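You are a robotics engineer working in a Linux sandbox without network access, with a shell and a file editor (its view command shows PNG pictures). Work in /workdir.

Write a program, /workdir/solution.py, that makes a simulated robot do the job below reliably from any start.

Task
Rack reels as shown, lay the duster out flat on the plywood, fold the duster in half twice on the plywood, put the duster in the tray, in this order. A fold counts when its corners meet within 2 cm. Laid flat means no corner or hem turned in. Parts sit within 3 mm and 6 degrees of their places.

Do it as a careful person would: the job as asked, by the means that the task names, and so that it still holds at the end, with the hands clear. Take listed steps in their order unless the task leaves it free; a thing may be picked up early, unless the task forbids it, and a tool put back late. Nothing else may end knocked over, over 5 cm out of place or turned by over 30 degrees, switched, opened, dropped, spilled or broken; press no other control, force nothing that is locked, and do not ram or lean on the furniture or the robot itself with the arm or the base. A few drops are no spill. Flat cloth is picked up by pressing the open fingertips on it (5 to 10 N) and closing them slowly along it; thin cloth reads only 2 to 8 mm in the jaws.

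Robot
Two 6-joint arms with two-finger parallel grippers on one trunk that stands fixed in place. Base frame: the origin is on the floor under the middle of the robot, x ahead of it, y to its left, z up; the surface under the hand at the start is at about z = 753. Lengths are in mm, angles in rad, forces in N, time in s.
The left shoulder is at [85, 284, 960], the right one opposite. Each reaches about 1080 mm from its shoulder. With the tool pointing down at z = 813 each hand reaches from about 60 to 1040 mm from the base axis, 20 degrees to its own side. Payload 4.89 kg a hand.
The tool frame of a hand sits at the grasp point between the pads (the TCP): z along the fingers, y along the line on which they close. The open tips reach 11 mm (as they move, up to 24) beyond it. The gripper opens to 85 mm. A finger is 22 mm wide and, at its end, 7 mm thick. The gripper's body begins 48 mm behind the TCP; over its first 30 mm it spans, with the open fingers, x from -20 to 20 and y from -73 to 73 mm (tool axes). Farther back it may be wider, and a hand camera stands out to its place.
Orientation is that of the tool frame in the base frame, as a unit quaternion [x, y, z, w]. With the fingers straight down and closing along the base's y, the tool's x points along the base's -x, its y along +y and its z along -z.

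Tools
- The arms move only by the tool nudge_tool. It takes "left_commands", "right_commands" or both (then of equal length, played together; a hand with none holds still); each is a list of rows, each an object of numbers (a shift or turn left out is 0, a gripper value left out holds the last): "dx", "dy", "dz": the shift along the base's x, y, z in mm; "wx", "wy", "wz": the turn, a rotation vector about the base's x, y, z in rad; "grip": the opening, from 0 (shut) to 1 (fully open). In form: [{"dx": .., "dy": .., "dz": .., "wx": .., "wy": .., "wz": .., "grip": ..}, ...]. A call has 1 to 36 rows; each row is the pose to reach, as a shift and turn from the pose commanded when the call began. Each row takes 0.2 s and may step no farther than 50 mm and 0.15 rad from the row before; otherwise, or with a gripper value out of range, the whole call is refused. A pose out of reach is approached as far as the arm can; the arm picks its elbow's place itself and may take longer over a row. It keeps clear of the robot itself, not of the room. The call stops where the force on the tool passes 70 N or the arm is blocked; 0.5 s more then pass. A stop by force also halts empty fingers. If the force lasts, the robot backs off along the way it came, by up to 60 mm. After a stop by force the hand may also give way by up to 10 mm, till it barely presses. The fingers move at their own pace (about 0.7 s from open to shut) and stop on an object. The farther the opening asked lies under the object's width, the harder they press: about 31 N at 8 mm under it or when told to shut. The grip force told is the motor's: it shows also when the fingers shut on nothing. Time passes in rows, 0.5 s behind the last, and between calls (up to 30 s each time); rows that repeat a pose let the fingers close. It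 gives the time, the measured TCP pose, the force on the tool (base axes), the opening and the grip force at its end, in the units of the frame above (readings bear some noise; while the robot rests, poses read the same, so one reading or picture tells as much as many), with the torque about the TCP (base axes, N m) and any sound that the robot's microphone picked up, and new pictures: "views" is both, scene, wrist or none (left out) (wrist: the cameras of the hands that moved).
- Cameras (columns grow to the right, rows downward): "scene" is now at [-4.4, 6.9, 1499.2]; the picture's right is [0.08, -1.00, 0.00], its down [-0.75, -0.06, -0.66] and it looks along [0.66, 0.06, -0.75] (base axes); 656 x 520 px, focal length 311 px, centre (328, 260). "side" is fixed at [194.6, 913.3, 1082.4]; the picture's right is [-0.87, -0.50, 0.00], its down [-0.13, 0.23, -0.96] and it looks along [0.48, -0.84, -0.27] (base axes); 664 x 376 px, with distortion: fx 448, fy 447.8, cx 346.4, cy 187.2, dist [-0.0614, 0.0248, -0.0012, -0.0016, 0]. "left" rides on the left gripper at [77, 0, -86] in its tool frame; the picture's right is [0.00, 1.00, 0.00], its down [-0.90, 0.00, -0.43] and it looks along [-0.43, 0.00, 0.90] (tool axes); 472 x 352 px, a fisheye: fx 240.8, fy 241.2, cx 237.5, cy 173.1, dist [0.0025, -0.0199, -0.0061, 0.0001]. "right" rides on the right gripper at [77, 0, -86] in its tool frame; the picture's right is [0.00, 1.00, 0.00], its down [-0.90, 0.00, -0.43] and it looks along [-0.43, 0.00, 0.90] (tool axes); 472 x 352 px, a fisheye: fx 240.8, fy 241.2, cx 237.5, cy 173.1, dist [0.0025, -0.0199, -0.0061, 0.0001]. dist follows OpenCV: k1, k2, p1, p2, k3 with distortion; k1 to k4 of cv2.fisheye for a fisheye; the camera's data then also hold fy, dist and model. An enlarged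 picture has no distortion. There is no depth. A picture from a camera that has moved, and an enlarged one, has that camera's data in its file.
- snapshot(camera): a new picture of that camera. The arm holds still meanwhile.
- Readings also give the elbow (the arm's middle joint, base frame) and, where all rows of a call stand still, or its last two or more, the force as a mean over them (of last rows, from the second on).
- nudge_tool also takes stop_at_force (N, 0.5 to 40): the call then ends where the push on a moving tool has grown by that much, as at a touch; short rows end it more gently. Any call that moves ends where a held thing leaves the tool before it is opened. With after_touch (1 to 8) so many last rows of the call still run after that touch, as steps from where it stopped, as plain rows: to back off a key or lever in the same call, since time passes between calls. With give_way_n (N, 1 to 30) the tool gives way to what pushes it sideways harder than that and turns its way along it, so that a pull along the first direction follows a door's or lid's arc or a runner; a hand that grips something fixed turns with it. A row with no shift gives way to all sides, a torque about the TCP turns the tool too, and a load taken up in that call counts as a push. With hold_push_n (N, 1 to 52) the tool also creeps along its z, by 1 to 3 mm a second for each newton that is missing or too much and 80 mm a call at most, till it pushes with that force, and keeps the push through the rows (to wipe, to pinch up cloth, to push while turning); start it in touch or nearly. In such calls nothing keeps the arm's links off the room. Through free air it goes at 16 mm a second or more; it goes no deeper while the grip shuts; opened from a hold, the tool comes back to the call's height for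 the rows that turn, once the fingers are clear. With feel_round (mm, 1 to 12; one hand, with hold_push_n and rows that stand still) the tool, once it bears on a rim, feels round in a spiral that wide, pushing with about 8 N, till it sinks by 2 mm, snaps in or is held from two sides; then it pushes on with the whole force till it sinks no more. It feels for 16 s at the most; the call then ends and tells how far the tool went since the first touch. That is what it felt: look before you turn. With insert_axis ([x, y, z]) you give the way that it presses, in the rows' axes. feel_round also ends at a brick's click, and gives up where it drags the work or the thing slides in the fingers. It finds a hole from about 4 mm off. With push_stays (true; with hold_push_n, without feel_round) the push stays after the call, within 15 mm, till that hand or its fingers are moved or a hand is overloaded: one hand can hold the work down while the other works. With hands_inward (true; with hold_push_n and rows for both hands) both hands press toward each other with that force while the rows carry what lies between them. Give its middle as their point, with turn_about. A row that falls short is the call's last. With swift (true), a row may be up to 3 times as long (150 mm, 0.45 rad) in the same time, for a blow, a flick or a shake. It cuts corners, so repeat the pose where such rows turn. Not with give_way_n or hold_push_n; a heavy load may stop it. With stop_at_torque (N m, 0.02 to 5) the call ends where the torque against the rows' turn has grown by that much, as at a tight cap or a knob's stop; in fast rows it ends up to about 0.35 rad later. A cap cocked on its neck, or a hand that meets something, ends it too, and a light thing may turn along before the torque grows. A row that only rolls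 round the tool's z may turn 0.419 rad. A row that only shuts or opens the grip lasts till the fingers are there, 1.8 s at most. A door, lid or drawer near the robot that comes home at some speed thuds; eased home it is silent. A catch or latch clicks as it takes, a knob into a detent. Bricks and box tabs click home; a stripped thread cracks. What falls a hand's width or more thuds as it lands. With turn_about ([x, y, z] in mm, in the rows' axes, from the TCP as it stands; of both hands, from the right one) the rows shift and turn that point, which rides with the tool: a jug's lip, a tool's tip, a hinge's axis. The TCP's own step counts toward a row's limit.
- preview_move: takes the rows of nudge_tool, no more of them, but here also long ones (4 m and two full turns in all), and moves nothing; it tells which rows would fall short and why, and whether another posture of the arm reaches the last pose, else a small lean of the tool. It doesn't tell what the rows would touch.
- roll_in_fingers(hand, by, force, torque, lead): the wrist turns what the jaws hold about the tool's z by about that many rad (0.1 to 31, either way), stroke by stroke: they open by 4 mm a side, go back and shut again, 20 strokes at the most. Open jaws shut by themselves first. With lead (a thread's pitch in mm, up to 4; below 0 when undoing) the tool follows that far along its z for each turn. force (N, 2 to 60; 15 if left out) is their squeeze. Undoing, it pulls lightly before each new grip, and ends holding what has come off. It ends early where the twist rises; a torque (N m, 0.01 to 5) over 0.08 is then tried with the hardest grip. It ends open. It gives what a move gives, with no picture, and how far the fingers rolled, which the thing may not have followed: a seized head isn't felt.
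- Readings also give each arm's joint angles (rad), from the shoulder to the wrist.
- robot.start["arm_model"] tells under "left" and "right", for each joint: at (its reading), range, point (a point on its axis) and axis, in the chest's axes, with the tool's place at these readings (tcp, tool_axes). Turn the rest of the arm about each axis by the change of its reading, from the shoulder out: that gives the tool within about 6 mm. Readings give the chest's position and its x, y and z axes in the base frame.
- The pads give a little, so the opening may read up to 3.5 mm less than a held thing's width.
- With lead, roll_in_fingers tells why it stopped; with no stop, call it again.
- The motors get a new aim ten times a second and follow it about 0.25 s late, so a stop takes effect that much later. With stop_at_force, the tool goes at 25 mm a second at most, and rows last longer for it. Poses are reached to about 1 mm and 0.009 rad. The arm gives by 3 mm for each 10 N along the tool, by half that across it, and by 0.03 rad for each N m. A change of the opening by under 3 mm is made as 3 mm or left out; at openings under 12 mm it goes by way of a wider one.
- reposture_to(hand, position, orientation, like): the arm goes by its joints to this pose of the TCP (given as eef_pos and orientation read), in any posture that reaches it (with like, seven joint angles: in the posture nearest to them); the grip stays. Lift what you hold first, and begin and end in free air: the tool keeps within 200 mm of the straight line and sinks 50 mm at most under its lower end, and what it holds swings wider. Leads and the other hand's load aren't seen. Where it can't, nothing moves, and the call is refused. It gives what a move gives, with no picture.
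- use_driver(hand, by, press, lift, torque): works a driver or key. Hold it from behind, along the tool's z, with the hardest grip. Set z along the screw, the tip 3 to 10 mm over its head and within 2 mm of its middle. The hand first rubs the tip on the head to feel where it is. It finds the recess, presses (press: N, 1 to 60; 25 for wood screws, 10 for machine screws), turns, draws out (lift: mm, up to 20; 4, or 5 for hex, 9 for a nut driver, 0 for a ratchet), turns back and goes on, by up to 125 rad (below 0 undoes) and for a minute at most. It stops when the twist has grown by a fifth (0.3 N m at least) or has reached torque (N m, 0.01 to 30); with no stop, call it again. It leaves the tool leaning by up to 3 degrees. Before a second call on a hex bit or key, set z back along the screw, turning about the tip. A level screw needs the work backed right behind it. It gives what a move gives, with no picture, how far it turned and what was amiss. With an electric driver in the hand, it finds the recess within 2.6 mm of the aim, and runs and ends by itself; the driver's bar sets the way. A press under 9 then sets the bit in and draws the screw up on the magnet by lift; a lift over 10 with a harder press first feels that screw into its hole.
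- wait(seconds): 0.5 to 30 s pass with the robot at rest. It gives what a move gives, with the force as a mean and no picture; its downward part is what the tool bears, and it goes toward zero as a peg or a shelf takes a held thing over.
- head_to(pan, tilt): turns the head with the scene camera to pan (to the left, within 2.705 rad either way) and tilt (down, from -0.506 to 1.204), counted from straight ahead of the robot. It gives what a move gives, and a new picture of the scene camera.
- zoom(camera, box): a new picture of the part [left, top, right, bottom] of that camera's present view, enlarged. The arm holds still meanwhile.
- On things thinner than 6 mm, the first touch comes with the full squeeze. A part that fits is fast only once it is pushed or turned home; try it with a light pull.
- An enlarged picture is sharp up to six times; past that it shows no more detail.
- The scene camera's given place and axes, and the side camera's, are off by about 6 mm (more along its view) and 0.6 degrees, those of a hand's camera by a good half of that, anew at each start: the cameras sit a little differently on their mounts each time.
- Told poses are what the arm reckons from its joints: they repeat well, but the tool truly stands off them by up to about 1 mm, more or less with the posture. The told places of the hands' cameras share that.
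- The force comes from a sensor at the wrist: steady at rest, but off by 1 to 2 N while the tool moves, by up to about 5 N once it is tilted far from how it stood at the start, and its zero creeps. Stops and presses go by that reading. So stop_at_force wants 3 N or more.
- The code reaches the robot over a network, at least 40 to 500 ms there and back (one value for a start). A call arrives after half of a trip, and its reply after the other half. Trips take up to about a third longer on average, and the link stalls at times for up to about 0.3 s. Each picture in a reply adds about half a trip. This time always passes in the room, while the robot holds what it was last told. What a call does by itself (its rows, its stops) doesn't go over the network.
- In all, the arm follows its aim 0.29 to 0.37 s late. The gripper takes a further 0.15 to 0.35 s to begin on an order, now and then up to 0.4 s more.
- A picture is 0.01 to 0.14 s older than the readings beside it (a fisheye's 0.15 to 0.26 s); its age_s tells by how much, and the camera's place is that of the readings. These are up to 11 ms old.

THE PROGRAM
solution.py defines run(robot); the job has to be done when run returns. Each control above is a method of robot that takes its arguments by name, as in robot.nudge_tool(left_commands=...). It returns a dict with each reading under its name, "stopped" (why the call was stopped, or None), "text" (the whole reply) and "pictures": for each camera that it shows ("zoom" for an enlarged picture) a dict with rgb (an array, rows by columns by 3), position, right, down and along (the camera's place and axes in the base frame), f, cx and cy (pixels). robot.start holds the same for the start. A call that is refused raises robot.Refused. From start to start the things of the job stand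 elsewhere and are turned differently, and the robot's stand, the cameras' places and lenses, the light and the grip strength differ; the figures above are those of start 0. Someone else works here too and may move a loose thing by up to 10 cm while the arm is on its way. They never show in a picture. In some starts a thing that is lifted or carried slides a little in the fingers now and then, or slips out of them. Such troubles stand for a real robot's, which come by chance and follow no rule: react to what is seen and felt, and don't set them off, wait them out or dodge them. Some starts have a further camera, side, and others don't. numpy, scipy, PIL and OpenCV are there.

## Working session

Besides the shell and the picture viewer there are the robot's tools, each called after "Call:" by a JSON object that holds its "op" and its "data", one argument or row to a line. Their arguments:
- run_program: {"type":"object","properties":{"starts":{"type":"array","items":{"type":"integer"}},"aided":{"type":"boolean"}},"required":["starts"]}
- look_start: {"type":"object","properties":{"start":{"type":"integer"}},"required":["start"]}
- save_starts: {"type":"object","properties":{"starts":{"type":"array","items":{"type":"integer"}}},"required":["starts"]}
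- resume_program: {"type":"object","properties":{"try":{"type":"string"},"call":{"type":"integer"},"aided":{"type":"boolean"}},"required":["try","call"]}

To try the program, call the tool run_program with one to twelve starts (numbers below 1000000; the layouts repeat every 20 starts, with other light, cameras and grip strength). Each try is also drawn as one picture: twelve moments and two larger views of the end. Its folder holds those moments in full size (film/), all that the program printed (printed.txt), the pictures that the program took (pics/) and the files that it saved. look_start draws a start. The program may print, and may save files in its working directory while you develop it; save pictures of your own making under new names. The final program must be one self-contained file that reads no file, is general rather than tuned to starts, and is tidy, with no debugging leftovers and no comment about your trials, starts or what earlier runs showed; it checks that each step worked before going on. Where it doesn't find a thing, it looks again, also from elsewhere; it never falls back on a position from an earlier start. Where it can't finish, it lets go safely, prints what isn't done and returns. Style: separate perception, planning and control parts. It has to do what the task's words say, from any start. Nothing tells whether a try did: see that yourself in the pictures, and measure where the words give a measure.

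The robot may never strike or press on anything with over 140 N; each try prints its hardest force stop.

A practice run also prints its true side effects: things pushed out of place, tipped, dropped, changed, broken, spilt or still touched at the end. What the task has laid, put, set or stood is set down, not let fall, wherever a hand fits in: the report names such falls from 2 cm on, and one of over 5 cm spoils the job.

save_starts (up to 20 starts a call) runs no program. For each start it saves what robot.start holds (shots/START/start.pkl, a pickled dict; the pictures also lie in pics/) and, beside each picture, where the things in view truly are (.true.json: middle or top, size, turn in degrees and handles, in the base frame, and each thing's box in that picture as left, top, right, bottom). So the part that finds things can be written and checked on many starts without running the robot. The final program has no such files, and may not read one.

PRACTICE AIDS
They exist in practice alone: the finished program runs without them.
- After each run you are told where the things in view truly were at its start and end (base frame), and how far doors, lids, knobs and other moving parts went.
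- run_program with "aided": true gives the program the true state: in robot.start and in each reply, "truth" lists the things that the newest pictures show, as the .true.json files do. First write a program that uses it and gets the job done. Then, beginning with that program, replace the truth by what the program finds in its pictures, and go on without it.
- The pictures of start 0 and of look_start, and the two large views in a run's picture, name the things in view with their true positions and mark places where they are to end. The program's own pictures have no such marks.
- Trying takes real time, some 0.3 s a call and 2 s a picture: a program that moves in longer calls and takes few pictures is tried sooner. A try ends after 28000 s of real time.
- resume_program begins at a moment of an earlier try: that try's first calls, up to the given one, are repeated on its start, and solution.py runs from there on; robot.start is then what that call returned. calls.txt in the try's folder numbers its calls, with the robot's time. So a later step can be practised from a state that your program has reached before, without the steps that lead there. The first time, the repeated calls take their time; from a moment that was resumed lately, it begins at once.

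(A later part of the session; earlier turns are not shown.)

```bash
cd /workdir && wc -l src/*.py dev/*.py && cat src/a_head.py src/f_plan.py src/g_clothplan.py
```

```text
   76 src/a_head.py
  100 src/b_camera.py
  235 src/c_reels.py
  144 src/d_cloth.py
   97 src/f_plan.py
  145 src/g_clothplan.py
  115 src/h_control.py
  178 src/j_reeljob.py
  174 src/k_clothjob.py
    8 src/z_run.py
   10 dev/common.py
   13 dev/e1.py
   16 dev/e2.py
   20 dev/e3.py
   21 dev/e4.py
   13 dev/e5.py
   14 dev/e6.py
   36 dev/e7.py
   15 dev/e8.py
   18 dev/e9.py
   44 dev/hooks.py
  136 dev/lib0.py
   17 dev/mont.py
   20 dev/sum.py
   12 dev/t1.py
   20 dev/t2.py
   14 dev/t3.py
   11 dev/t4.py
    7 dev/t5.py
   21 dev/t_reels.py
   22 dev/x_c.py
   21 dev/x_carry.py
    5 dev/x_cloth.py
   23 dev/x_obs.py
 1821 total
"""Rack the reels, lay the duster out flat, fold it twice and put it in the tray.

The file has four parts: perception (pictures to places), planning (places to hand poses),
control (hand poses to robot calls) and the job, which runs the steps and checks each one.
Lengths are in mm, angles in rad, places in the robot's base frame.
"""
import itertools
from dataclasses import dataclass, field, replace

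import cv2
import numpy as np
from scipy import ndimage
from scipy.optimize import least_squares
from scipy.spatial.transform import Rotation

# The bench and the things on it.
PLYWOOD_Z = 753.0
TABLE_Z = 750.0
PLYWOOD_SIZE = (436.0, 416.0)
TRAY_FLOOR_Z = 754.0
TRAY_RIM_Z = 780.0
TRAY_SIDE = 226.0
COLOURS = ("red", "green", "blue")
REEL_SIZES = ("large", "medium", "small")  # the order in which the leaflet stacks them
REEL_RADII = (27.0, 22.0, 17.0)
REEL_HEIGHT = 24.0
HUB_RADIUS = 6.0
RIM_INSET = 0.85  # from a reel's outside to the middle of its bright rim
DISC_RADIUS = 32.0
DISC_Z = 759.0
PEG_PITCH = 76.0
PEG_TOP_Z = 840.0
DUSTER_SIDE = 312.0
HEAP, FLAT, HALVED, QUARTERED, STOWED = range(5)  # the duster's stages

UP = np.array([0.0, 0.0, 1.0])


def at(xy, z):
    """The point above xy at height z."""
    return np.array([xy[0], xy[1], z], float)


def unit(vector):
    return np.asarray(vector, float) / max(np.linalg.norm(vector), 1e-9)


def heading(angle):
    return np.array([np.cos(angle), np.sin(angle)])


def bearing(vector):
    return float(np.arctan2(vector[1], vector[0]))


def left_of(vector):
    return np.array([-vector[1], vector[0]])


def wrap(angle, period=2 * np.pi):
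    return (angle + period / 2) % period - period / 2


def distance(a, b):
    """The level distance between two places."""
    return float(np.hypot(a[0] - b[0], a[1] - b[1]))


def refine(misses, first, steps, tolerance, loss="cauchy"):
    """The values near `first` that make the misses least, and the misses left; `steps` are usual changes."""
    first, steps = np.asarray(first, float), np.asarray(steps, float)
    fit = least_squares(lambda change: misses(first + change * steps), np.zeros(len(first)), loss=loss,
                        f_scale=tolerance, max_nfev=60)
    return first + fit.x * steps, fit.fun


# ======================================================================================
# Planning: hand poses
# ======================================================================================

SIDES = {"left": 1, "right": -1}
OPEN = 85.0
CAMERA_AHEAD, CAMERA_BEHIND = 77.0, 86.0  # a hand camera's place along the tool's x and -z
TRAVEL_Z = 895.0  # at this height the fingers and a reel in them pass over the pegs


@dataclass
class Pose:
    """Where a hand is to be; a gap of None leaves the fingers as they are."""
    position: np.ndarray
    rotation: Rotation
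    gap: float = None

    def shifted(self, shift):
        return Pose(self.position + shift, self.rotation, self.gap)

    def raised_to(self, z):
        return Pose(at(self.position, z), self.rotation, self.gap)

    def with_gap(self, gap):
        return Pose(self.position, self.rotation, gap)


def facing_down(yaw):
    """Fingers straight down. At yaw 0 they close along y and the camera is on the robot's side."""
    return Rotation.from_rotvec(UP * yaw) * Rotation.from_quat([0, 1, 0, 0])


def tip_reach(gap):
    """How far the fingertips stand beyond the TCP; they swing on links 57 mm long."""
    return np.sqrt(57.0 ** 2 - max(gap / 2 - 6.3, 0) ** 2) - 33.0


def within_reach(hand, position):
    """The nearest place at that height where the hand can point straight down."""
    foot = np.array([60.0, 420.0 * SIDES[hand]])  # where the arm's upright axis stands
    reach = 100 + np.sqrt(805.0 ** 2 - (position[2] - 718) ** 2)
    return at(foot + unit(position[:2] - foot) * min(distance(position, foot), reach), position[2])


def viewing_pose(hand, target, yaw, height, slant=0.25):
    """The pose whose camera, `height` over the table, has the target a little ahead of it."""
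    place = np.asarray(target[:2]) + heading(yaw) * (CAMERA_AHEAD - slant * height)
    return Pose(within_reach(hand, at(place, TABLE_Z + height - CAMERA_BEHIND)), facing_down(yaw))


def resting_pose(hand):
    """Out of the other arm's way and out of the cameras' view."""
    return Pose(np.array([450.0, 480.0 * SIDES[hand], 1080.0]), facing_down(0), OPEN)


def clearance(tips, yaw, gap, posts):
    """The least room between a downright hand and upright posts (x, y, radius, height of the top)."""
    parts = np.array([  # middle and half size ahead, half size across, underside above the tips
        [0, 11, gap / 2 + 9, 0], [0, 19, gap / 2 + 28, 25], [0, 22, 73, 62], [-CAMERA_AHEAD, 24, 24, 85]])
    posts = np.reshape(posts, (-1, 1, 4))
    offset = posts[..., :2] - tips[:2]
    ahead = np.maximum(np.abs(offset @ heading(yaw) - parts[:, 0]) - parts[:, 1], 0)
    across = np.maximum(np.abs(offset @ left_of(heading(yaw))) - parts[:, 2], 0)
    beside, above = np.hypot(ahead, across) - posts[..., 2], tips[2] + parts[:, 3] - posts[..., 3]
    room = np.where((beside > 0) & (above > 0), np.hypot(beside, above), np.maximum(beside, above))
    return room.min(initial=1000.0)


def rack_posts(rack):
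    """The rack's pegs and what is stacked on them, as posts."""
    pegs = [(*rack.peg(colour), 4.0, PEG_TOP_Z) for colour in range(3)]
    return pegs + [(*rack.peg(colour), REEL_RADII[level], stack_top(level + 1))
                   for colour in range(3) for level in range(rack.levels[colour])]


def grip_depth(size):
    """How far the fingertips reach down a reel's side; a deeper grip on a large one puts the peg in the palm."""
    return 9.5 if size == 0 else 13.0


def plan_reel_grasp(reel, others, rack):
    """The yaw and the pose, still open, that take a reel with most room and the camera on the robot's side."""
    gap = 2 * reel.radius + 18
    tips = reel.top - UP * grip_depth(reel.size)
    posts = rack_posts(rack) + [(*other.top[:2], other.radius, other.top[2]) for other in others]
    yaw = max(np.arange(-1.5, 1.51, 0.05),
              key=lambda y: min(clearance(tips, y, gap, posts), 16) - abs(y) - 14 * max(abs(y) - 0.7, 0))
    return yaw, Pose(tips + UP * tip_reach(2 * reel.radius), facing_down(yaw), gap)


def plan_reel_seat(hand, held, peg, axis):
    """The pose that has the held reel level on its place on a peg, with its spokes square to the rack."""
    level = Rotation.from_rotvec(np.cross(held.normal, UP))
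    turn = Rotation.from_rotvec(UP * wrap(axis - held.spokes, np.pi / 2)) * level
    return Pose(at(peg, stack_top(held.size + 1)) + turn.apply(hand.position - held.top), turn * hand.rotation)


# ======================================================================================
# Planning: the duster
# ======================================================================================

P = dict(skew=5.0, short1=0.0, back=5.0, skew2=0.0, grip2=0.46, z2=23.0, lean2=-0.6, apart=125)  #DEV


@dataclass
class Pinch:
    """A hold on an edge of the cloth. One fingertip presses on it, and the other sweeps the edge in."""
    tip: np.ndarray  # where the inner fingertip comes down and stays
    inward: np.ndarray
    side: int  # the sign of the tool's y along `inward`
    span: float = 38.0  # the opening at first
    bite: tuple = (1.5, 9.0)  # the openings that tell of a good hold
    scoop: float = 0.0  # how far the outer fingertip keeps below the inner one, to get under several layers

    def pose(self, gap, lean=0.0, shift=0.0):
        """The hand at this opening, with its inner fingertip shifted; a positive lean takes the wrist outward."""
        along = at(self.inward * np.sin(lean), -np.cos(lean))
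        across = at(self.inward * np.cos(lean), np.sin(lean))
        axes = np.column_stack([np.cross(across * self.side, along), across * self.side, along])
        return Pose(self.tip + shift - along * tip_reach(gap) - across * gap / 2, Rotation.from_matrix(axes))

    def lean(self, gap):
        return np.arcsin(min(self.scoop / gap, 0.52))

    def closed_to(self, gap):
        return self.pose(gap, self.lean(gap)).with_gap(gap)

    def closing(self):
        """The rows of a slow closing that ends with the full squeeze."""
        last = 0.8 * self.bite[1]
        gaps = np.linspace(self.span, last, int((self.span - last) / 3.5) + 1)[1:]
        track = [self.closed_to(gap).with_gap(gap if gap > 12 else 0.0) for gap in gaps]
        return track + [track[-1].with_gap(0.0)] * 2

    def opening(self, gap, lean=0.0):
        """The rows that open the jaws away from the inner fingertip and draw them off the cloth."""
        track = [self.pose(wider, lean).with_gap(wider) for wider in gap + np.arange(5, 26, 5)]
        return track + [track[-1].shifted(at(-self.inward * out, up)) for out, up in ((5, 10), (10, 25), (15, 55))]

    def path(self, gap, waypoints):
        """Poses for waypoints of the inner fingertip, each given as a shift inward, a shift upward and a lean."""
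        return [self.pose(gap, lean, at(self.inward * inward, up)) for inward, up, lean in waypoints]

    def arch(self, gap, goal, lean=-0.6, height=100.0):
        """The path that takes the held edge over the cloth until the inner fingertip is at `goal`."""
        return [self.pose(gap, self.lean(gap) * (1 - share) + lean * share,
                          (goal - self.tip) * (1 - np.cos(np.pi * share)) / 2 + UP * height * np.sin(np.pi * share))
                for share in np.linspace(0, 1, 9)[1:]]


def corner_pinch(corner, hand, sense):
    """The hold on a corner that closes along the hem that leads to the other hand."""
    along, across = (heading(bearing(corner.inward) + way * sense * SIDES[hand] * np.pi / 4) for way in (1, -1))
    return Pinch(at(corner.place + along * 30 + across * 19, PLYWOOD_Z + 3), along, -SIDES[hand])


def wrist_turn(pinch):
    return abs(bearing(-left_of(pinch.inward * pinch.side)))


def plan_corner_pair(corners, outline):
    """The holds on two neighbouring corners, and which way along x to trail the cloth out; or None."""
    plans = []
    for pair in itertools.combinations([corner for corner in corners[:5] if corner.doubt < 1.3], 2):
        right, left = sorted(pair, key=lambda corner: corner.place[1])
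        chord = unit(left.place - right.place)
        sense = np.sign((outline.middle - left.place) @ left_of(chord))
        pinches = {"left": corner_pinch(left, "left", sense), "right": corner_pinch(right, "right", sense)}
        turn = max(map(wrist_turn, pinches.values()))
        reached = all(distance(within_reach(hand, p.tip + UP * 140), p.tip) < 1 for hand, p in pinches.items())
        if 210 < distance(left.place, right.place) < DUSTER_SIDE + 20 and chord[1] > 0.45 and turn < 2 and reached:
            plans.append((left.doubt + right.doubt + 0.2 * turn, pinches, sense))
    return min(plans, key=lambda plan: plan[0])[1:] if plans else None


def spread_holds(middle, sense):
    """The two corner holds as they are when the cloth lies flat round `middle`."""
    return {hand: Pinch(at(middle + [sense * 130, side * P["apart"]], PLYWOOD_Z + 6), np.array([0.0, -side]), -side)
            for hand, side in SIDES.items()}


def spread_path(hold, gap, sense):
    """The hand's places while the cloth is hung up, and while it is trailed out to the flat hold."""
    poses = [hold.pose(gap, shift=np.array([-sense * back, 0, up])) for back, up in (
        (130, 317), (278, 297), (268, 262), (238, 217), (128, 107), (28, 32), (3, 17), (0, 0))]
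    return poses[:2], poses[2:]


def plan_loosening(corners, outline, count):
    """A hold for one hand on a cloth that shows no pair of free corners; each count gives another."""
    ends = corners[:4] + [Corner(place, unit(outline.middle - place), np.inf) for place in outline.corners()]
    end = ends[count % len(ends)]
    hand = "left" if end.place[1] > 0 else "right"
    holds = [Pinch(at(end.place + end.inward * 42, PLYWOOD_Z + 6), end.inward, side, 48.0, (1.5, 16.0)) for side in (1, -1)]
    return hand, min(holds, key=wrist_turn)


def trailing_path(hand, rotation, board):
    """The path on which one hand hangs the cloth up and trails it out across the plywood."""
    return [Pose(within_reach(hand, at(board + np.array([130, 100 * SIDES[hand]]) * share, PLYWOOD_Z + up)), rotation)
            for share, up in ((-1, 470), (-0.95, 400), (0, 190), (0.9, 60), (1, 40))]


def plan_first_fold(corners):
    """For each hand, the hold by a far corner and the place by the near corner that it is taken to."""
    near_left, near_right, far_right, far_left = corners
    inward = unit(near_left + near_right - far_left - far_right)
    plan = {}
    for hand, far, near in (("left", far_left, near_left), ("right", far_right, near_right)):
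        to_middle = left_of(inward) * SIDES[hand] * 20
        pinch = Pinch(at(far + to_middle + inward * 30, PLYWOOD_Z + 3), inward, SIDES[hand])
        plan[hand] = pinch, at(near + to_middle * 1.2 - inward * (30 + P["short1"]) + left_of(inward) * P["skew"], PLYWOOD_Z + 13)
    return plan


def plan_second_fold(corners):
    """For the nearer hand, the hold on the left edge and the place by the right edge that it is taken to."""
    near_left, near_right, far_right, far_left = corners
    inward = unit(near_right + far_right - near_left - far_left)
    start, end = (near + (far - near) * P["grip2"] for near, far in ((near_left, far_left), (near_right, far_right)))
    pinch = Pinch(at(start + inward * 30, PLYWOOD_Z + 6), inward, -1, bite=(5.0, 13.0), scoop=7.0)
    hand = "left" if corners[:, 1].mean() > 0 else "right"
    return {hand: (pinch, at(end - inward * (30 + P["back"]) + left_of(inward) * P["skew2"], PLYWOOD_Z + P["z2"]))}


def packet_pinch(corners):
    """The hold that clamps all four corners of the folded duster, so that it cannot come undone."""
    _, loose_end, _, folded_end = corners
    inward = unit(folded_end - loose_end)
    return Pinch(at(loose_end + inward * 44, PLYWOOD_Z + 14), inward, 1, 56.0, (7.0, 20.0), 14.0)


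def hold_in_tray(pinch, tray, yaw):
    """The same hold as it is when the folded duster lies in the tray, with room for the outer finger."""
    inward = heading(yaw + np.pi / 4)
    return replace(pinch, tip=at(tray - inward * 52, TRAY_FLOOR_Z + 17), inward=inward)


PACKET_LIFT = ((10, 50, 0.5), (50, 130, 0.0), (100, 230, 0.0))
PACKET_LANDING = ((160, 227, 0.0), (160, 167, 0.0), (115, 123, 0.0), (52, 67, 0.4), (8, 27, 0.4), (0, 0, 0.4))
```

```bash
cd /workdir && cat src/h_control.py src/k_clothjob.py src/z_run.py
```

```text
# ======================================================================================
# Control
# ======================================================================================

WIDE_BOX = [90, 5, 385, 250]  # the part of a hand camera's picture that the fingers leave free
CLOSE_BOX = [110, 0, 365, 215]  # the part that shows what lies straight under the camera
NEAR_BOX = [142, 90, 332, 280]  # the part that shows the jaws and what lies under them
ROWS_PER_CALL = 36


class Trouble(Exception):
    """A step did not work; the job looks again and makes another attempt."""


class Arms:
    """Moves the hands through poses and keeps the newest readings."""

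    def __init__(self, robot):
        self.robot = robot
        self.reading = robot.start
        self.mend = {"left": np.zeros(6), "right": np.zeros(6)}

    def pose(self, hand):
        return Pose(np.array(self.reading[hand + "_eef_pos"], float),
                    Rotation.from_quat(self.reading[hand + "_orientation"]))

    def gap(self, hand):
        return self.reading[hand + "_finger_gap"]

    def look(self, hand, box=WIDE_BOX):
        return View(self.robot.zoom(camera=hand, box=box)["pictures"]["zoom"], self.mend[hand])

    def look_round(self, pan):
        return View(self.robot.head_to(pan=pan, tilt=0.8)["pictures"]["scene"])

    def play(self, tracks, **options):
        """Run one pose a row for each hand; tell why the robot stopped early, or None."""
        origins = {hand: self.pose(hand) for hand in tracks}
        for first in range(0, len(next(iter(tracks.values()))), ROWS_PER_CALL):
            commands = {}
            for hand, track in tracks.items():
                poses = track[first:first + ROWS_PER_CALL]
                commands[hand + "_commands"] = [self.row(origins[hand], pose) for pose in poses]
                origins[hand] = poses[-1]
            self.reading = self.robot.nudge_tool(views="none", **commands, **options)
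            if self.reading["stopped"]:
                break
        return self.reading["stopped"]

    @staticmethod
    def row(origin, pose):
        turn = (pose.rotation * origin.rotation.inv()).as_rotvec()
        row = dict(zip(("dx", "dy", "dz", "wx", "wy", "wz"), map(float, [*(pose.position - origin.position), *turn])))
        if pose.gap is not None:
            row["grip"] = float(np.clip(pose.gap / OPEN, 0, 1))
        return row

    def tracks(self, paths, step):
        """Cut the hands' paths into rows, so that the hands pass their waypoints together."""
        tracks = {hand: [self.pose(hand)] for hand in paths}
        for goals in zip(*paths.values()):
            legs = [(track, track[-1], goal, goal.position - track[-1].position,
                     (goal.rotation * track[-1].rotation.inv()).as_rotvec())
                    for track, goal in zip(tracks.values(), goals)]
            count = max(int(max(np.linalg.norm(shift) / step, np.linalg.norm(turn) / 0.14)) + 1
                        for *_, shift, turn in legs)
            for track, start, goal, shift, turn in legs:
                track += [Pose(start.position + shift * share, Rotation.from_rotvec(turn * share) * start.rotation,
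                               goal.gap) for share in np.arange(1, count + 1) / count]
        return {hand: track[1:] for hand, track in tracks.items()}

    def move(self, step=48.0, rest=0, **paths):
        """Move through free air, and stand still for `rest` rows at the end."""
        tracks = {hand: track + track[-1:] * rest for hand, track in self.tracks(paths, step).items()}
        stopped = self.play(tracks)
        if stopped:
            raise Trouble(f"a move was cut short: {stopped}")
        for hand, path in paths.items():
            if np.linalg.norm(self.pose(hand).position - path[-1].position) > 12:
                raise Trouble(f"the {hand} hand did not reach its place")

    def feel(self, force, **goals):
        """Move slowly to the goals or to the first touch; tell whether there was one."""
        return bool(self.play(self.tracks({hand: [goal] for hand, goal in goals.items()}, 10.0), stop_at_force=force))

    def set_gap(self, **gaps):
        self.play({hand: [self.pose(hand).with_gap(gap)] for hand, gap in gaps.items()})

    def rise(self, hand, z):
        """Go straight up to height z, unless the hand is there already."""
        if self.pose(hand).position[2] < z - 3:
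            self.move(**{hand: [self.pose(hand).raised_to(z)]})

    def travel(self, rest=0, **goals):
        """Lift both empty hands clear, then take each to its goal or else to its resting pose."""
        paths = {}
        for hand in SIDES:
            pose = self.pose(hand)
            paths[hand] = [pose.raised_to(max(pose.position[2], TRAVEL_Z)), goals.get(hand) or resting_pose(hand)]
        self.move(rest=rest, **paths)

    def take_up(self, pinches):
        """Press the open fingertips on the cloth and close them along it."""
        opened = {hand: pinch.closed_to(pinch.span) for hand, pinch in pinches.items()}
        self.travel(**{hand: pose.raised_to(TRAVEL_Z) for hand, pose in opened.items()})
        self.move(step=30, **{hand: [pose.shifted(UP * 14)] for hand, pose in opened.items()})
        self.play({hand: [self.pose(hand)] * 7 for hand in pinches}, hold_push_n=7)
        log("pressed", {hand: self.pose(hand).position - opened[hand].position for hand in pinches})  #DEV
        self.play({hand: [pose.shifted(UP * (self.pose(hand).position - opened[hand].position))
                          for pose in pinch.closing()] for hand, pinch in pinches.items()}, hold_push_n=7)
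        log("closed", {hand: self.gap(hand) for hand in pinches})  #DEV
        if not all(pinch.bite[0] < self.gap(hand) < pinch.bite[1] for hand, pinch in pinches.items()):
            raise Trouble("the fingers did not take up the cloth as planned")


# ======================================================================================
# The job: spreading, folding and stowing the duster
# ======================================================================================

class Folding:
    """Takes the duster from a heap to the tray, and judges by its outline how far each step got."""

    def __init__(self, arms):
        self.arms = arms
        self.stage = HEAP
        self.outline = self.place = self.board = self.tray = None
        self.spreads = self.loosenings = 0

    def run(self):
        self.find_things()
        for _ in range(20):
            try:
                (self.spread, self.fold_first, self.fold_second, self.stow)[self.stage]()
            except Trouble as trouble:
                log("TROUBLE", trouble)  #DEV
                self.let_go()
            self.judge(self.view_duster())
            if self.stage == STOWED:
                return
        raise GiveUp("the duster did not take the shape asked for")

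    def view_from(self, hand, target, height, slant=0.25, box=WIDE_BOX):
        self.arms.travel(rest=2, **{hand: viewing_pose(hand, target, 0.0, height, slant).with_gap(OPEN)})
        return self.arms.look(hand, box)

    def overviews(self):
        self.arms.travel()
        yield from map(self.arms.look_round, (0.0, 0.4, -0.4))
        for (hand, side), ahead in itertools.product(SIDES.items(), (520, 720)):
            yield self.view_from(hand, [ahead, 180 * side], 450)

    def search(self, name, finder):
        """What the finder makes of the first overview in which it finds anything."""
        for view in self.overviews():
            found = finder(view)
            if found is not None:
                return found
        raise GiveUp(f"the {name} was not found")

    def search_duster(self):
        return self.search("duster", lambda view: find_duster(view, [650, 0], 650, cell=3.0)).middle

    def find_things(self):
        self.place = self.search_duster()
        view = self.view_duster()
        self.board = find_plywood(view, self.place, 420)
        if self.board is None:
            self.board = self.search("plywood", lambda overview: find_plywood(overview, self.place, 420))
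        log("things", self.place, self.board, "err", self.board - _T["plywood_top"]["top"][:2] if "plywood_top" in _T else "")  #DEV
        self.judge(view)

    def view_duster(self):
        """A view from above the duster, wherever it is now."""
        for _ in range(4):
            in_tray = self.tray is not None and distance(self.place, self.tray[0]) < TRAY_SIDE / 2
            view = self.view_from("right" if in_tray else "left", self.place, 430)
            outline, expected = find_duster(view, self.place, 330), self.place
            self.place = outline.middle if outline else self.search_duster()
            if outline and distance(self.place, expected) < 50:
                return view
        raise GiveUp("the duster is not to be seen from above")

    def judge(self, view):
        """Take down the furthest stage that the duster can have reached and that its outline bears out."""
        log("TRUE", self.stage, tcloth())  #DEV
        for stage in range(self.stage + 1, HEAP, -1):
            outline = find_duster(view, self.place, 330, stage)
            C = outline.corners()  #DEV
            log("look", stage, "area %.3f" % (outline.area / 312 ** 2), "sides", np.linalg.norm(C - np.roll(C, -1, 0), axis=1), "diag", np.linalg.norm(C[:2] - C[2:], axis=1), C.round().astype(int).tolist(), outline.has_shape(stage))  #DEV
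            if outline and outline.has_shape(stage) and self.is_in_place(view, outline, stage):
                self.stage, self.outline = stage, outline
                return
        self.stage = HEAP

    def is_in_place(self, view, outline, stage):
        if stage == STOWED:
            middle, yaw = find_tray(view, self.place, 300) or self.tray
            return outline.lies_within(middle, TRAY_SIDE, yaw)
        return stage == self.stage or outline.lies_within(self.board, np.add(PLYWOOD_SIZE, 10))

    def spread(self):
        """Hang the duster up by two neighbouring corners and trail it out flat on the plywood."""
        arms = self.arms
        large = self.outline is not None or self.spreads or self.loosenings
        view = self.view_from("left", self.place, 430) if large else self.view_from("left", self.place, 330, 0.12, CLOSE_BOX)
        outline = find_duster(view, self.place, 300)
        if outline is None:
            raise Trouble("the duster has gone")
        corners = find_corners(outline)
        log("corners", [(c.place, round(float(c.doubt), 2)) for c in corners[:4]])  #DEV
        plan = plan_corner_pair(corners, outline)
        self.spreads += 1
        if plan is None or self.spreads > 2:
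            return self.loosen(corners, outline)
        pinches, sense = plan
        arms.take_up(pinches)
        self.place = self.board + [-15.0, -15.0]
        holds = spread_holds(self.place, sense)
        paths = {hand: spread_path(hold, arms.gap(hand), sense) for hand, hold in holds.items()}
        arms.move(step=25, rest=3, **{hand: [arms.pose(hand).shifted(UP * 70)] + paths[hand][0] for hand in SIDES})
        log("hanging", arms.gap("left"), arms.gap("right"), arms.reading["left_force"], arms.reading["right_force"])  #DEV
        arms.move(step=20, **{hand: paths[hand][1] for hand in SIDES})
        arms.play({hand: hold.opening(arms.gap(hand)) for hand, hold in holds.items()})

    def loosen(self, corners, outline):
        """Hang the duster up by one end and trail it out, so that other corners come free."""
        hand, pinch = plan_loosening(corners, outline, self.loosenings)
        self.spreads, self.loosenings = 0, self.loosenings + 1
        self.arms.take_up({hand: pinch})
        self.trail_out(hand)

    def trail_out(self, hand):
        arms, held = self.arms, self.arms.pose(hand)
        upright = facing_down(bearing(-left_of(held.rotation.apply([0, 1, 0]))))
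        path = trailing_path(hand, upright, self.board)
        arms.move(step=30, rest=3, **{hand: [Pose(within_reach(hand, at(held.position, 1100)), upright), path[0]]})
        arms.move(step=20, **{hand: path[1:]})
        arms.set_gap(**{hand: 45.0})
        self.place = self.board

    def fold_first(self):
        self.fold(plan_first_fold(self.outline.corners()))

    def fold_second(self):
        self.fold(plan_second_fold(self.outline.corners()))

    def fold(self, plan):
        arms = self.arms
        arms.take_up({hand: pinch for hand, (pinch, _) in plan.items()})
        arms.move(step=28, **{hand: pinch.arch(arms.gap(hand), goal) for hand, (pinch, goal) in plan.items()})
        arms.set_gap(**{hand: arms.gap(hand) + 21 for hand in plan})
        arms.move(step=30, **{hand: [arms.pose(hand).shifted(at(pinch.inward * 42, 35))] for hand, (pinch, _) in plan.items()})
        self.place = self.place + np.mean([goal - pinch.tip for pinch, goal in plan.values()], axis=0)[:2] * 0.31

    def stow(self):
        """Carry the folded duster by its four corners and lay it down in the tray."""
        arms = self.arms
        rough = self.tray or self.search("tray", lambda view: find_tray(view, self.board, 700, 3.0))
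        self.tray = find_tray(self.view_from("right", rough[0], 400), rough[0], 300)
        if self.tray is None:
            raise Trouble("the tray is not where it was seen")
        log("tray", self.tray, terr("tray", self.tray[0]))  #DEV
        pinch = packet_pinch(self.outline.corners())
        arms.take_up({"right": pinch})
        gap = arms.gap("right")
        arms.move(step=25, rest=2, right=pinch.path(gap, PACKET_LIFT) + hold_in_tray(pinch, *self.tray).path(gap, PACKET_LANDING[:1]))
        seen = find_tray(View(arms.robot.snapshot(camera="right")["pictures"]["right"]), self.tray[0], 300)
        log("tray again", seen and seen[0] - self.tray[0], tcloth())  #DEV
        hold = hold_in_tray(pinch, *self.tray)
        landing = hold.path(gap, PACKET_LANDING)
        arms.move(step=20, right=landing[:-1])
        arms.feel(8, right=landing[-1])
        log("landed", arms.pose("right").position - landing[-1].position, arms.reading["right_force"])  #DEV
        arms.play({"right": hold.opening(gap, PACKET_LANDING[-1][2])})
        self.place = self.tray[0]

    def let_go(self):
        """Lay down what the hands still hold, and open them."""
        arms = self.arms
        holding = [hand for hand in SIDES if 1.5 < arms.gap(hand) < 20]
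        aloft = [hand for hand in holding if arms.pose(hand).position[2] > PLYWOOD_Z + 70]
        if len(aloft) == 1:
            arms.travel(**{aloft[0]: arms.pose(aloft[0])})
            self.trail_out(aloft[0])
        elif aloft:
            arms.feel(5, **{hand: arms.pose(hand).raised_to(PLYWOOD_Z + 40) for hand in aloft})
        arms.set_gap(**{hand: max(arms.gap(hand), 40.0) for hand in SIDES})


def run(robot):
    arms = Arms(robot)
    arms.travel(left=arms.pose("left"))
    Racking(arms).run()
    Folding(arms).run()
    arms.travel()
```

```bash
cd /workdir && cat src/d_cloth.py src/j_reeljob.py
```

```text
# ======================================================================================
# Perception: duster, plywood and tray
# ======================================================================================

@dataclass
class Outline:
    """The duster as seen from above."""
    plan: PlanView
    mask: np.ndarray
    border: np.ndarray  # points a millimetre apart, anticlockwise

    @property
    def area(self):
        return float(self.mask.sum()) * self.plan.cell ** 2

    @property
    def middle(self):
        return self.plan.place(ndimage.center_of_mass(self.mask)[::-1])

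    def corners(self):
        """The four outermost points of a squarish outline: near left, near right, far right, far left."""
        yaw = wrap(np.radians(cv2.minAreaRect(self.border.astype(np.float32))[2]), np.pi / 2)
        ways = heading(yaw + np.pi / 4 * np.array([3, 5, 7, 1])).T
        return self.border[(self.border @ ways.T).argmax(axis=0)]

    def lies_within(self, middle, size, yaw=0.0):
        offsets = (self.border - middle) @ np.column_stack([heading(yaw), left_of(heading(yaw))])
        return bool(np.all(np.abs(offsets) < np.asarray(size) / 2))

    def has_shape(self, stage):
        """Whether the size fits the stage. A corner or hem turned in makes it less; ends that miss make it more."""
        widths, depths, areas, slack = {FLAT: ((299, 322), (299, 322), (0.99, 1.09), 12),
                                        HALVED: ((296, 330), (140, 159), (0.48, 0.545), 14),
                                        QUARTERED: ((134, 167), (136, 163), (0.23, 0.28), 18),
                                        STOWED: ((126, 176), (126, 172), (0.21, 0.3), 25)}[stage]
        corners = self.corners()
        sides = np.linalg.norm(corners - np.roll(corners, -1, axis=0), axis=1)
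        diagonals = np.linalg.norm(corners[:2] - corners[2:], axis=1)
        measures = ((sides[::2], widths), (sides[1::2], depths), (self.area / DUSTER_SIDE ** 2, areas))
        return all(np.all((low < value) & (value < high)) for value, (low, high) in measures) and np.ptp(diagonals) < slack


@dataclass
class Corner:
    place: np.ndarray
    inward: np.ndarray  # along its diagonal
    doubt: float  # under 1 for a right angle between two straight, red hems


def yellowness(rgb):
    return np.log((rgb[..., 0] + rgb[..., 1]) / 2 + 8) - np.log(rgb[..., 2] + 8)


def redness(rgb):
    return np.log(rgb[..., 0] + 8) - np.log(rgb[..., 1] + 8)


def largest_patch(mask):
    labels, count = ndimage.label(mask)
    return labels == np.argmax(np.bincount(labels[mask], minlength=2)) if count else mask


def closed(mask, radius):
    """The mask with its narrow slits filled, such as the sheen on a fold leaves."""
    if not mask.any():
        return mask
    return mask | (ndimage.distance_transform_edt(ndimage.distance_transform_edt(~mask) <= radius) > radius + 0.5)


def find_duster(view, centre, half, stage=HEAP, cell=1.0):
    """The outline of the largest yellow patch, taken to be as thick as the duster is at this stage; or None."""
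    plan = PlanView(view, centre, half, PLYWOOD_Z + (5, 5, 11, 22, 22)[stage], cell)
    level, red = (ndimage.gaussian_filter(measure(plan.rgb), 0.8) for measure in (yellowness, redness))
    core = ndimage.binary_opening((level > 0.62) & (level - 1.5 * red > 0.33) & (red > -0.1))
    core = largest_patch(closed(core, 9 / cell))
    if core.sum() * cell ** 2 < 8000:
        return None
    away = ndimage.distance_transform_edt(~ndimage.binary_fill_holes(core)) * cell
    ground = np.median(level[(away > 12) & (away < 30) & plan.seen])
    mask = (level > ground + 0.36 * (np.median(level[core]) - ground)) & (away < 15)
    mask = ndimage.binary_fill_holes(largest_patch(closed(ndimage.binary_opening(mask), 9 / cell)))
    contour = max(cv2.findContours(mask.astype(np.uint8), cv2.RETR_EXTERNAL, cv2.CHAIN_APPROX_NONE)[0], key=len)
    border = ndimage.gaussian_filter1d(plan.place(contour[:, 0]), 1.0, axis=0, mode="wrap")
    run = np.concatenate([[0], np.cumsum(np.linalg.norm(np.diff(border, axis=0), axis=1))])
    border = np.column_stack([np.interp(np.arange(run[-1]), run, border[:, axis]) for axis in (0, 1)])
    return Outline(plan, mask, border if cv2.contourArea(border.astype(np.float32), True) > 0 else border[::-1])


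def find_corners(outline):
    """The places on the outline that look like a corner of the cloth itself, best first."""
    border, red = outline.border, redness(outline.plan.rgb)
    red = red - np.median(red[outline.mask])
    ahead, behind = np.roll(border, -20, axis=0) - border, border - np.roll(border, 20, axis=0)
    bend = wrap(np.arctan2(ahead[:, 1], ahead[:, 0]) - np.arctan2(behind[:, 1], behind[:, 0]))
    corners = []
    for index in np.nonzero((bend > 0.9) & (bend >= ndimage.maximum_filter1d(bend, 31, mode="wrap")))[0]:
        hems, crooked, tints, lengths = [], [], [], []
        for sense in (1, -1):
            points = border[(index + sense * np.arange(4, 110)) % len(border)]
            middle, way = points[:24].mean(axis=0), unit(points[16:24].mean(axis=0) - points[:8].mean(axis=0))
            off = np.abs((points - middle) @ left_of(way))
            inside = points[:24, None] + np.outer(np.arange(1, 8), left_of(way) * sense)
            hems.append((middle, way))
            crooked.append(off[:24].max())
            lengths.append(np.argmax(np.append(off > 1.5 + np.arange(len(off)) * 0.08, True)))
            tints.append(np.median(outline.plan.read(red, inside).max(axis=1)))
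        (first, one), (second, other) = hems
        opening = np.arccos(np.clip(one @ other, -1, 1))
        if 0.9 < opening < 2.2:
            place = first + one * np.linalg.solve(np.column_stack([one, -other]), second - first)[0]
            doubt = (abs(opening - np.pi / 2) / 0.6 + max(crooked) / 5 + distance(place, border[index]) / 10
                     + max(0.12 - min(tints), 0) / 0.1 + max(140 - sum(lengths), 0) / 100)
            corners.append(Corner(place, unit(one + other), doubt))
            corners[-1].dev = np.round([opening, *crooked, distance(place, border[index]), *tints, *lengths], 2).tolist()  #DEV
    return sorted(corners, key=lambda corner: corner.doubt)


def find_plywood(view, centre, half):
    """The middle of the bright board that lies square to the robot, or None."""
    plan = PlanView(view, centre, half, PLYWOOD_Z, 2.0)
    level = np.log(plan.rgb[..., :2].mean(axis=-1) + 8)
    both_seen = ndimage.binary_erosion(plan.seen, iterations=4)
    sides = []
    for axis, (across, along) in enumerate((PLYWOOD_SIZE, PLYWOOD_SIZE[::-1])):
        rise = np.clip(np.roll(level, -3, axis) - np.roll(level, 3, axis), -0.3, 0.3) * both_seen
        rise = ndimage.uniform_filter1d(rise, int(along / plan.cell), 1 - axis, mode="constant")
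        reach = int(across / plan.cell / 2)
        sides += [np.roll(rise, reach, axis), -np.roll(rise, -reach, axis)]
    places = plan.peaks(ndimage.gaussian_filter(np.sum(sides, axis=0), 2.0), 0.4, 50)
    return places[0] if len(places) else None


def find_tray(view, centre, half, cell=1.5):
    """The middle and the yaw of the blue tray, or None."""
    plan = PlanView(view, centre, half, TRAY_RIM_Z, cell)
    labels, count = ndimage.label(ndimage.binary_opening(tint(plan.rgb, 2) > 0.18, iterations=2))
    for label in np.argsort(-np.bincount(labels[labels > 0], minlength=count + 1))[:min(count, 3)]:
        points = plan.place(np.argwhere(labels == label)[:, ::-1]).astype(np.float32)
        middle, size, angle = cv2.minAreaRect(points)
        if np.abs(np.array(size) - TRAY_SIDE).max() < 30:
            return np.array(middle), wrap(np.radians(angle), np.pi / 2)
    return None


# ======================================================================================
# The job: racking the reels
# ======================================================================================

class GiveUp(Exception):
    """A step cannot be finished."""


class Racking:
    """Stacks the reels on their pegs with the left hand: first the large, then the medium, then the small."""

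    def __init__(self, arms):
        self.arms = arms
        self.area = arms.pose("left").position[:2] + [60.0, 0.0]
        self.reels = {}
        self.rack = None
        self.taken_from = None

    def run(self):
        self.survey()
        self.calibrate_camera()
        setbacks = 0
        while self.wanted():
            try:
                reel, yaw = self.pick(self.wanted()[0])
                self.place(reel, yaw)
                if not self.wanted():
                    self.area = self.rack.middle
                    self.survey()
            except Trouble as trouble:
                log("TROUBLE", trouble)  #DEV
                setbacks += 1
                self.put_back()
                if setbacks > 10:
                    raise GiveUp(trouble)
                self.survey()

    def wanted(self):
        """The reels that are not yet on the rack, in the order in which they are to go on it."""
        return [(colour, size) for size in range(3) for colour in (2, 1, 0) if self.rack.levels[colour] <= size]

    def view_from(self, target, yaw, height):
        self.arms.rise("left", TRAVEL_Z)
        gap = None if self.taken_from else OPEN
        self.arms.move(left=[viewing_pose("left", target, yaw, height).with_gap(gap)], rest=2)
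        return self.arms.look("left")

    def note_reels(self, view, centre, half):
        """Take down the loose reels that a view shows."""
        found = {(reel.colour, reel.size): reel for reel in reversed(find_reels(view, centre, half))
                 if not (self.rack and on_rack(view, reel, self.rack))}
        self.reels.update(found)
        return found

    def survey(self):
        """Find the rack and every reel that is still loose, looking from further places as needed."""
        self.reels, self.rack = {}, None
        for shift, yaw in (((0, 0), 0), ((0, 0), 0.7), ((100, 0), -0.5), ((-120, 0), 0), ((0, -220), 0),
                           ((0, 160), 0), ((-100, -350), -0.5), ((100, -350), 0)):
            target = self.area + shift
            view = self.view_from(target, yaw, 420)
            rack = find_rack(view, target, 400)
            if rack and self.rack:
                self.rack.levels = list(map(max, rack.levels, self.rack.levels))
            self.rack = self.rack or rack
            self.note_reels(view, target, 400)
            log("survey", target, self.rack, sorted(self.reels))  #DEV
            if self.rack and all(key in self.reels for key in self.wanted()):
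                self.reels = {key: self.reels[key] for key in self.wanted()}
                self.area = np.mean([reel.top[:2] for reel in self.reels.values()] + [self.rack.middle], axis=0)
                return
        lost = [reel_name(*key) for key in self.wanted() if key not in self.reels] if self.rack else ["rack"]
        raise GiveUp("not found: " + ", ".join(lost))

    def calibrate_camera(self):
        """Learn how the hand camera sits on its mount by looking at the reels from several sides."""
        sightings = []
        for yaw, height in ((0.0, 420), (1.0, 330), (0.0, 250), (-1.0, 330)):
            view = self.view_from(self.area, yaw, height)
            sightings += [(view, key, reel.rim, reel.radius - RIM_INSET)
                          for key, reel in self.note_reels(view, self.area, 330).items()]
        sightings = [s for s in sightings if distance(s[2].centre, self.reels[s[1]].top) < 25]
        if sightings:
            self.arms.mend["left"] = calibrate(sightings)
        view = View(view.picture, self.arms.mend["left"])
        self.rack = find_rack(view, self.area, 400) or self.rack
        self.note_reels(view, self.area, 330)
        log("mend", self.arms.mend["left"][:3], np.degrees(self.arms.mend["left"][3:]) * 10, len(sightings), self.rack)  #DEV

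    def plan_grasp(self, key):
        return plan_reel_grasp(self.reels[key], [r for k, r in self.reels.items() if k != key], self.rack)

    def pick(self, key):
        """Take a reel, after a last look from right above it."""
        arms = self.arms
        for _ in range(3):
            expected = self.reels[key].top
            yaw, grasp = self.plan_grasp(key)
            arms.rise("left", TRAVEL_Z)
            arms.move(left=[grasp.raised_to(TRAVEL_Z)], rest=2)
            if key not in self.note_reels(arms.look("left"), expected, 170):
                raise Trouble(f"the {reel_name(*key)} is no longer where it was")
            if distance(self.reels[key].top, expected) < 12:
                break
        reel = self.reels[key]
        yaw, grasp = self.plan_grasp(key)
        log("pick", reel_name(*key), reel.top, "moved", reel.top - expected, "err", terr(reel_name(*key), reel.top), "yaw %.2f" % yaw)  #DEV
        arms.move(left=[grasp.raised_to(TRAVEL_Z - 15), grasp.shifted(UP * (grip_depth(reel.size) + 8))], step=35)
        if arms.feel(6, left=grasp):
            raise Trouble(f"the fingers met something above the {reel_name(*key)}")
        arms.set_gap(left=0.0)
        if not -4.5 < arms.gap("left") - 2 * reel.radius < 2.5:
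            arms.set_gap(left=grasp.gap)
            raise Trouble(f"the jaws did not close on the {reel_name(*key)}")
        self.taken_from = grasp
        del self.reels[key]
        return reel, yaw

    def place(self, reel, yaw):
        """Bring the held reel over its peg, look at both, and thread it on."""
        arms, name = self.arms, reel_name(reel.colour, reel.size)
        for attempt in range(4):
            facing = wrap(yaw + self.rack.axis - reel.spokes, np.pi / 2)
            hover = Pose(at(self.rack.peg(reel.colour) + heading(facing) * 20, TRAVEL_Z + 10), facing_down(facing))
            arms.move(left=[arms.pose("left").raised_to(TRAVEL_Z), hover], step=40, rest=2)
            view, hand = arms.look("left", NEAR_BOX), arms.pose("left")
            top = hand.position + UP * (grip_depth(reel.size) - tip_reach(2 * reel.radius))
            held = find_held_reel(view, reel.colour, reel.size, top, at(left_of(heading(facing)), 0))
            if held is None or arms.gap("left") < 2 * reel.radius - 5:
                raise Trouble(f"the {name} does not sit in the jaws")
            peg = read_peg(view, self.rack.peg(reel.colour), reel.colour, [reel.size], reach=6.0)
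            log("held", held.top - top, np.degrees(held.normal[:2]), "%.2f" % held.rim.share, "err", terr(name, held.top), "peg", peg and peg[0] - self.rack.peg(reel.colour), "err", peg and perr(reel.colour, peg[0], self.rack))  #DEV
            if peg is None:
                self.find_rack_again()
                if self.rack.levels[reel.colour] != reel.size:
                    raise Trouble(f"the peg is not ready for the {name}")
            elif self.thread(plan_reel_seat(hand, held, peg[0], self.rack.axis), reel.size, attempt > 0):
                arms.set_gap(left=2 * reel.radius + 11)
                self.taken_from = None
                self.rack.levels[reel.colour] += 1
                arms.rise("left", TRAVEL_Z)
                return
        raise Trouble(f"the {name} did not go onto its peg")

    def find_rack_again(self):
        for yaw in (0.0, 0.7, -0.7):
            target = (self.area + self.rack.middle) / 2
            rack = find_rack(self.view_from(target, yaw, 380), self.rack.middle, 300)
            if rack:
                self.rack = rack
                return
        raise Trouble("the rack is not to be seen")

    def thread(self, seat, size, search):
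        """Lower the held reel over the peg to its seat; with `search`, feel for the peg if it is missed."""
        arms = self.arms
        run = PEG_TOP_Z - stack_top(size)
        arms.move(left=[seat.shifted(UP * (run + 14)), seat.shifted(UP * (run + 5))], step=25)
        arms.feel(7, left=seat.shifted(-UP * 3))
        if search and arms.pose("left").position[2] > seat.position[2] + run - 8:
            arms.play({"left": [arms.pose("left")] * 2}, hold_push_n=5, feel_round=5)
            arms.feel(7, left=arms.pose("left").raised_to(seat.position[2] - 3))
        log("thread", arms.pose("left").position - seat.position, arms.reading["left_force"], arms.reading["stopped"])  #DEV
        return arms.pose("left").position[2] < seat.position[2] + 6 and arms.gap("left") > 2 * REEL_RADII[size] - 5

    def put_back(self):
        """Set a reel that is still in the jaws down where it was taken, and lift the hand clear."""
        arms, place = self.arms, self.taken_from
        self.taken_from = None
        if place and arms.gap("left") > 20:
            arms.rise("left", TRAVEL_Z)
            over = place.with_gap(None)
            arms.move(left=[over.raised_to(TRAVEL_Z), over.shifted(UP * 45)])
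            arms.feel(5, left=over.shifted(-UP * 8))
            arms.set_gap(left=place.gap)
        arms.rise("left", TRAVEL_Z)
```

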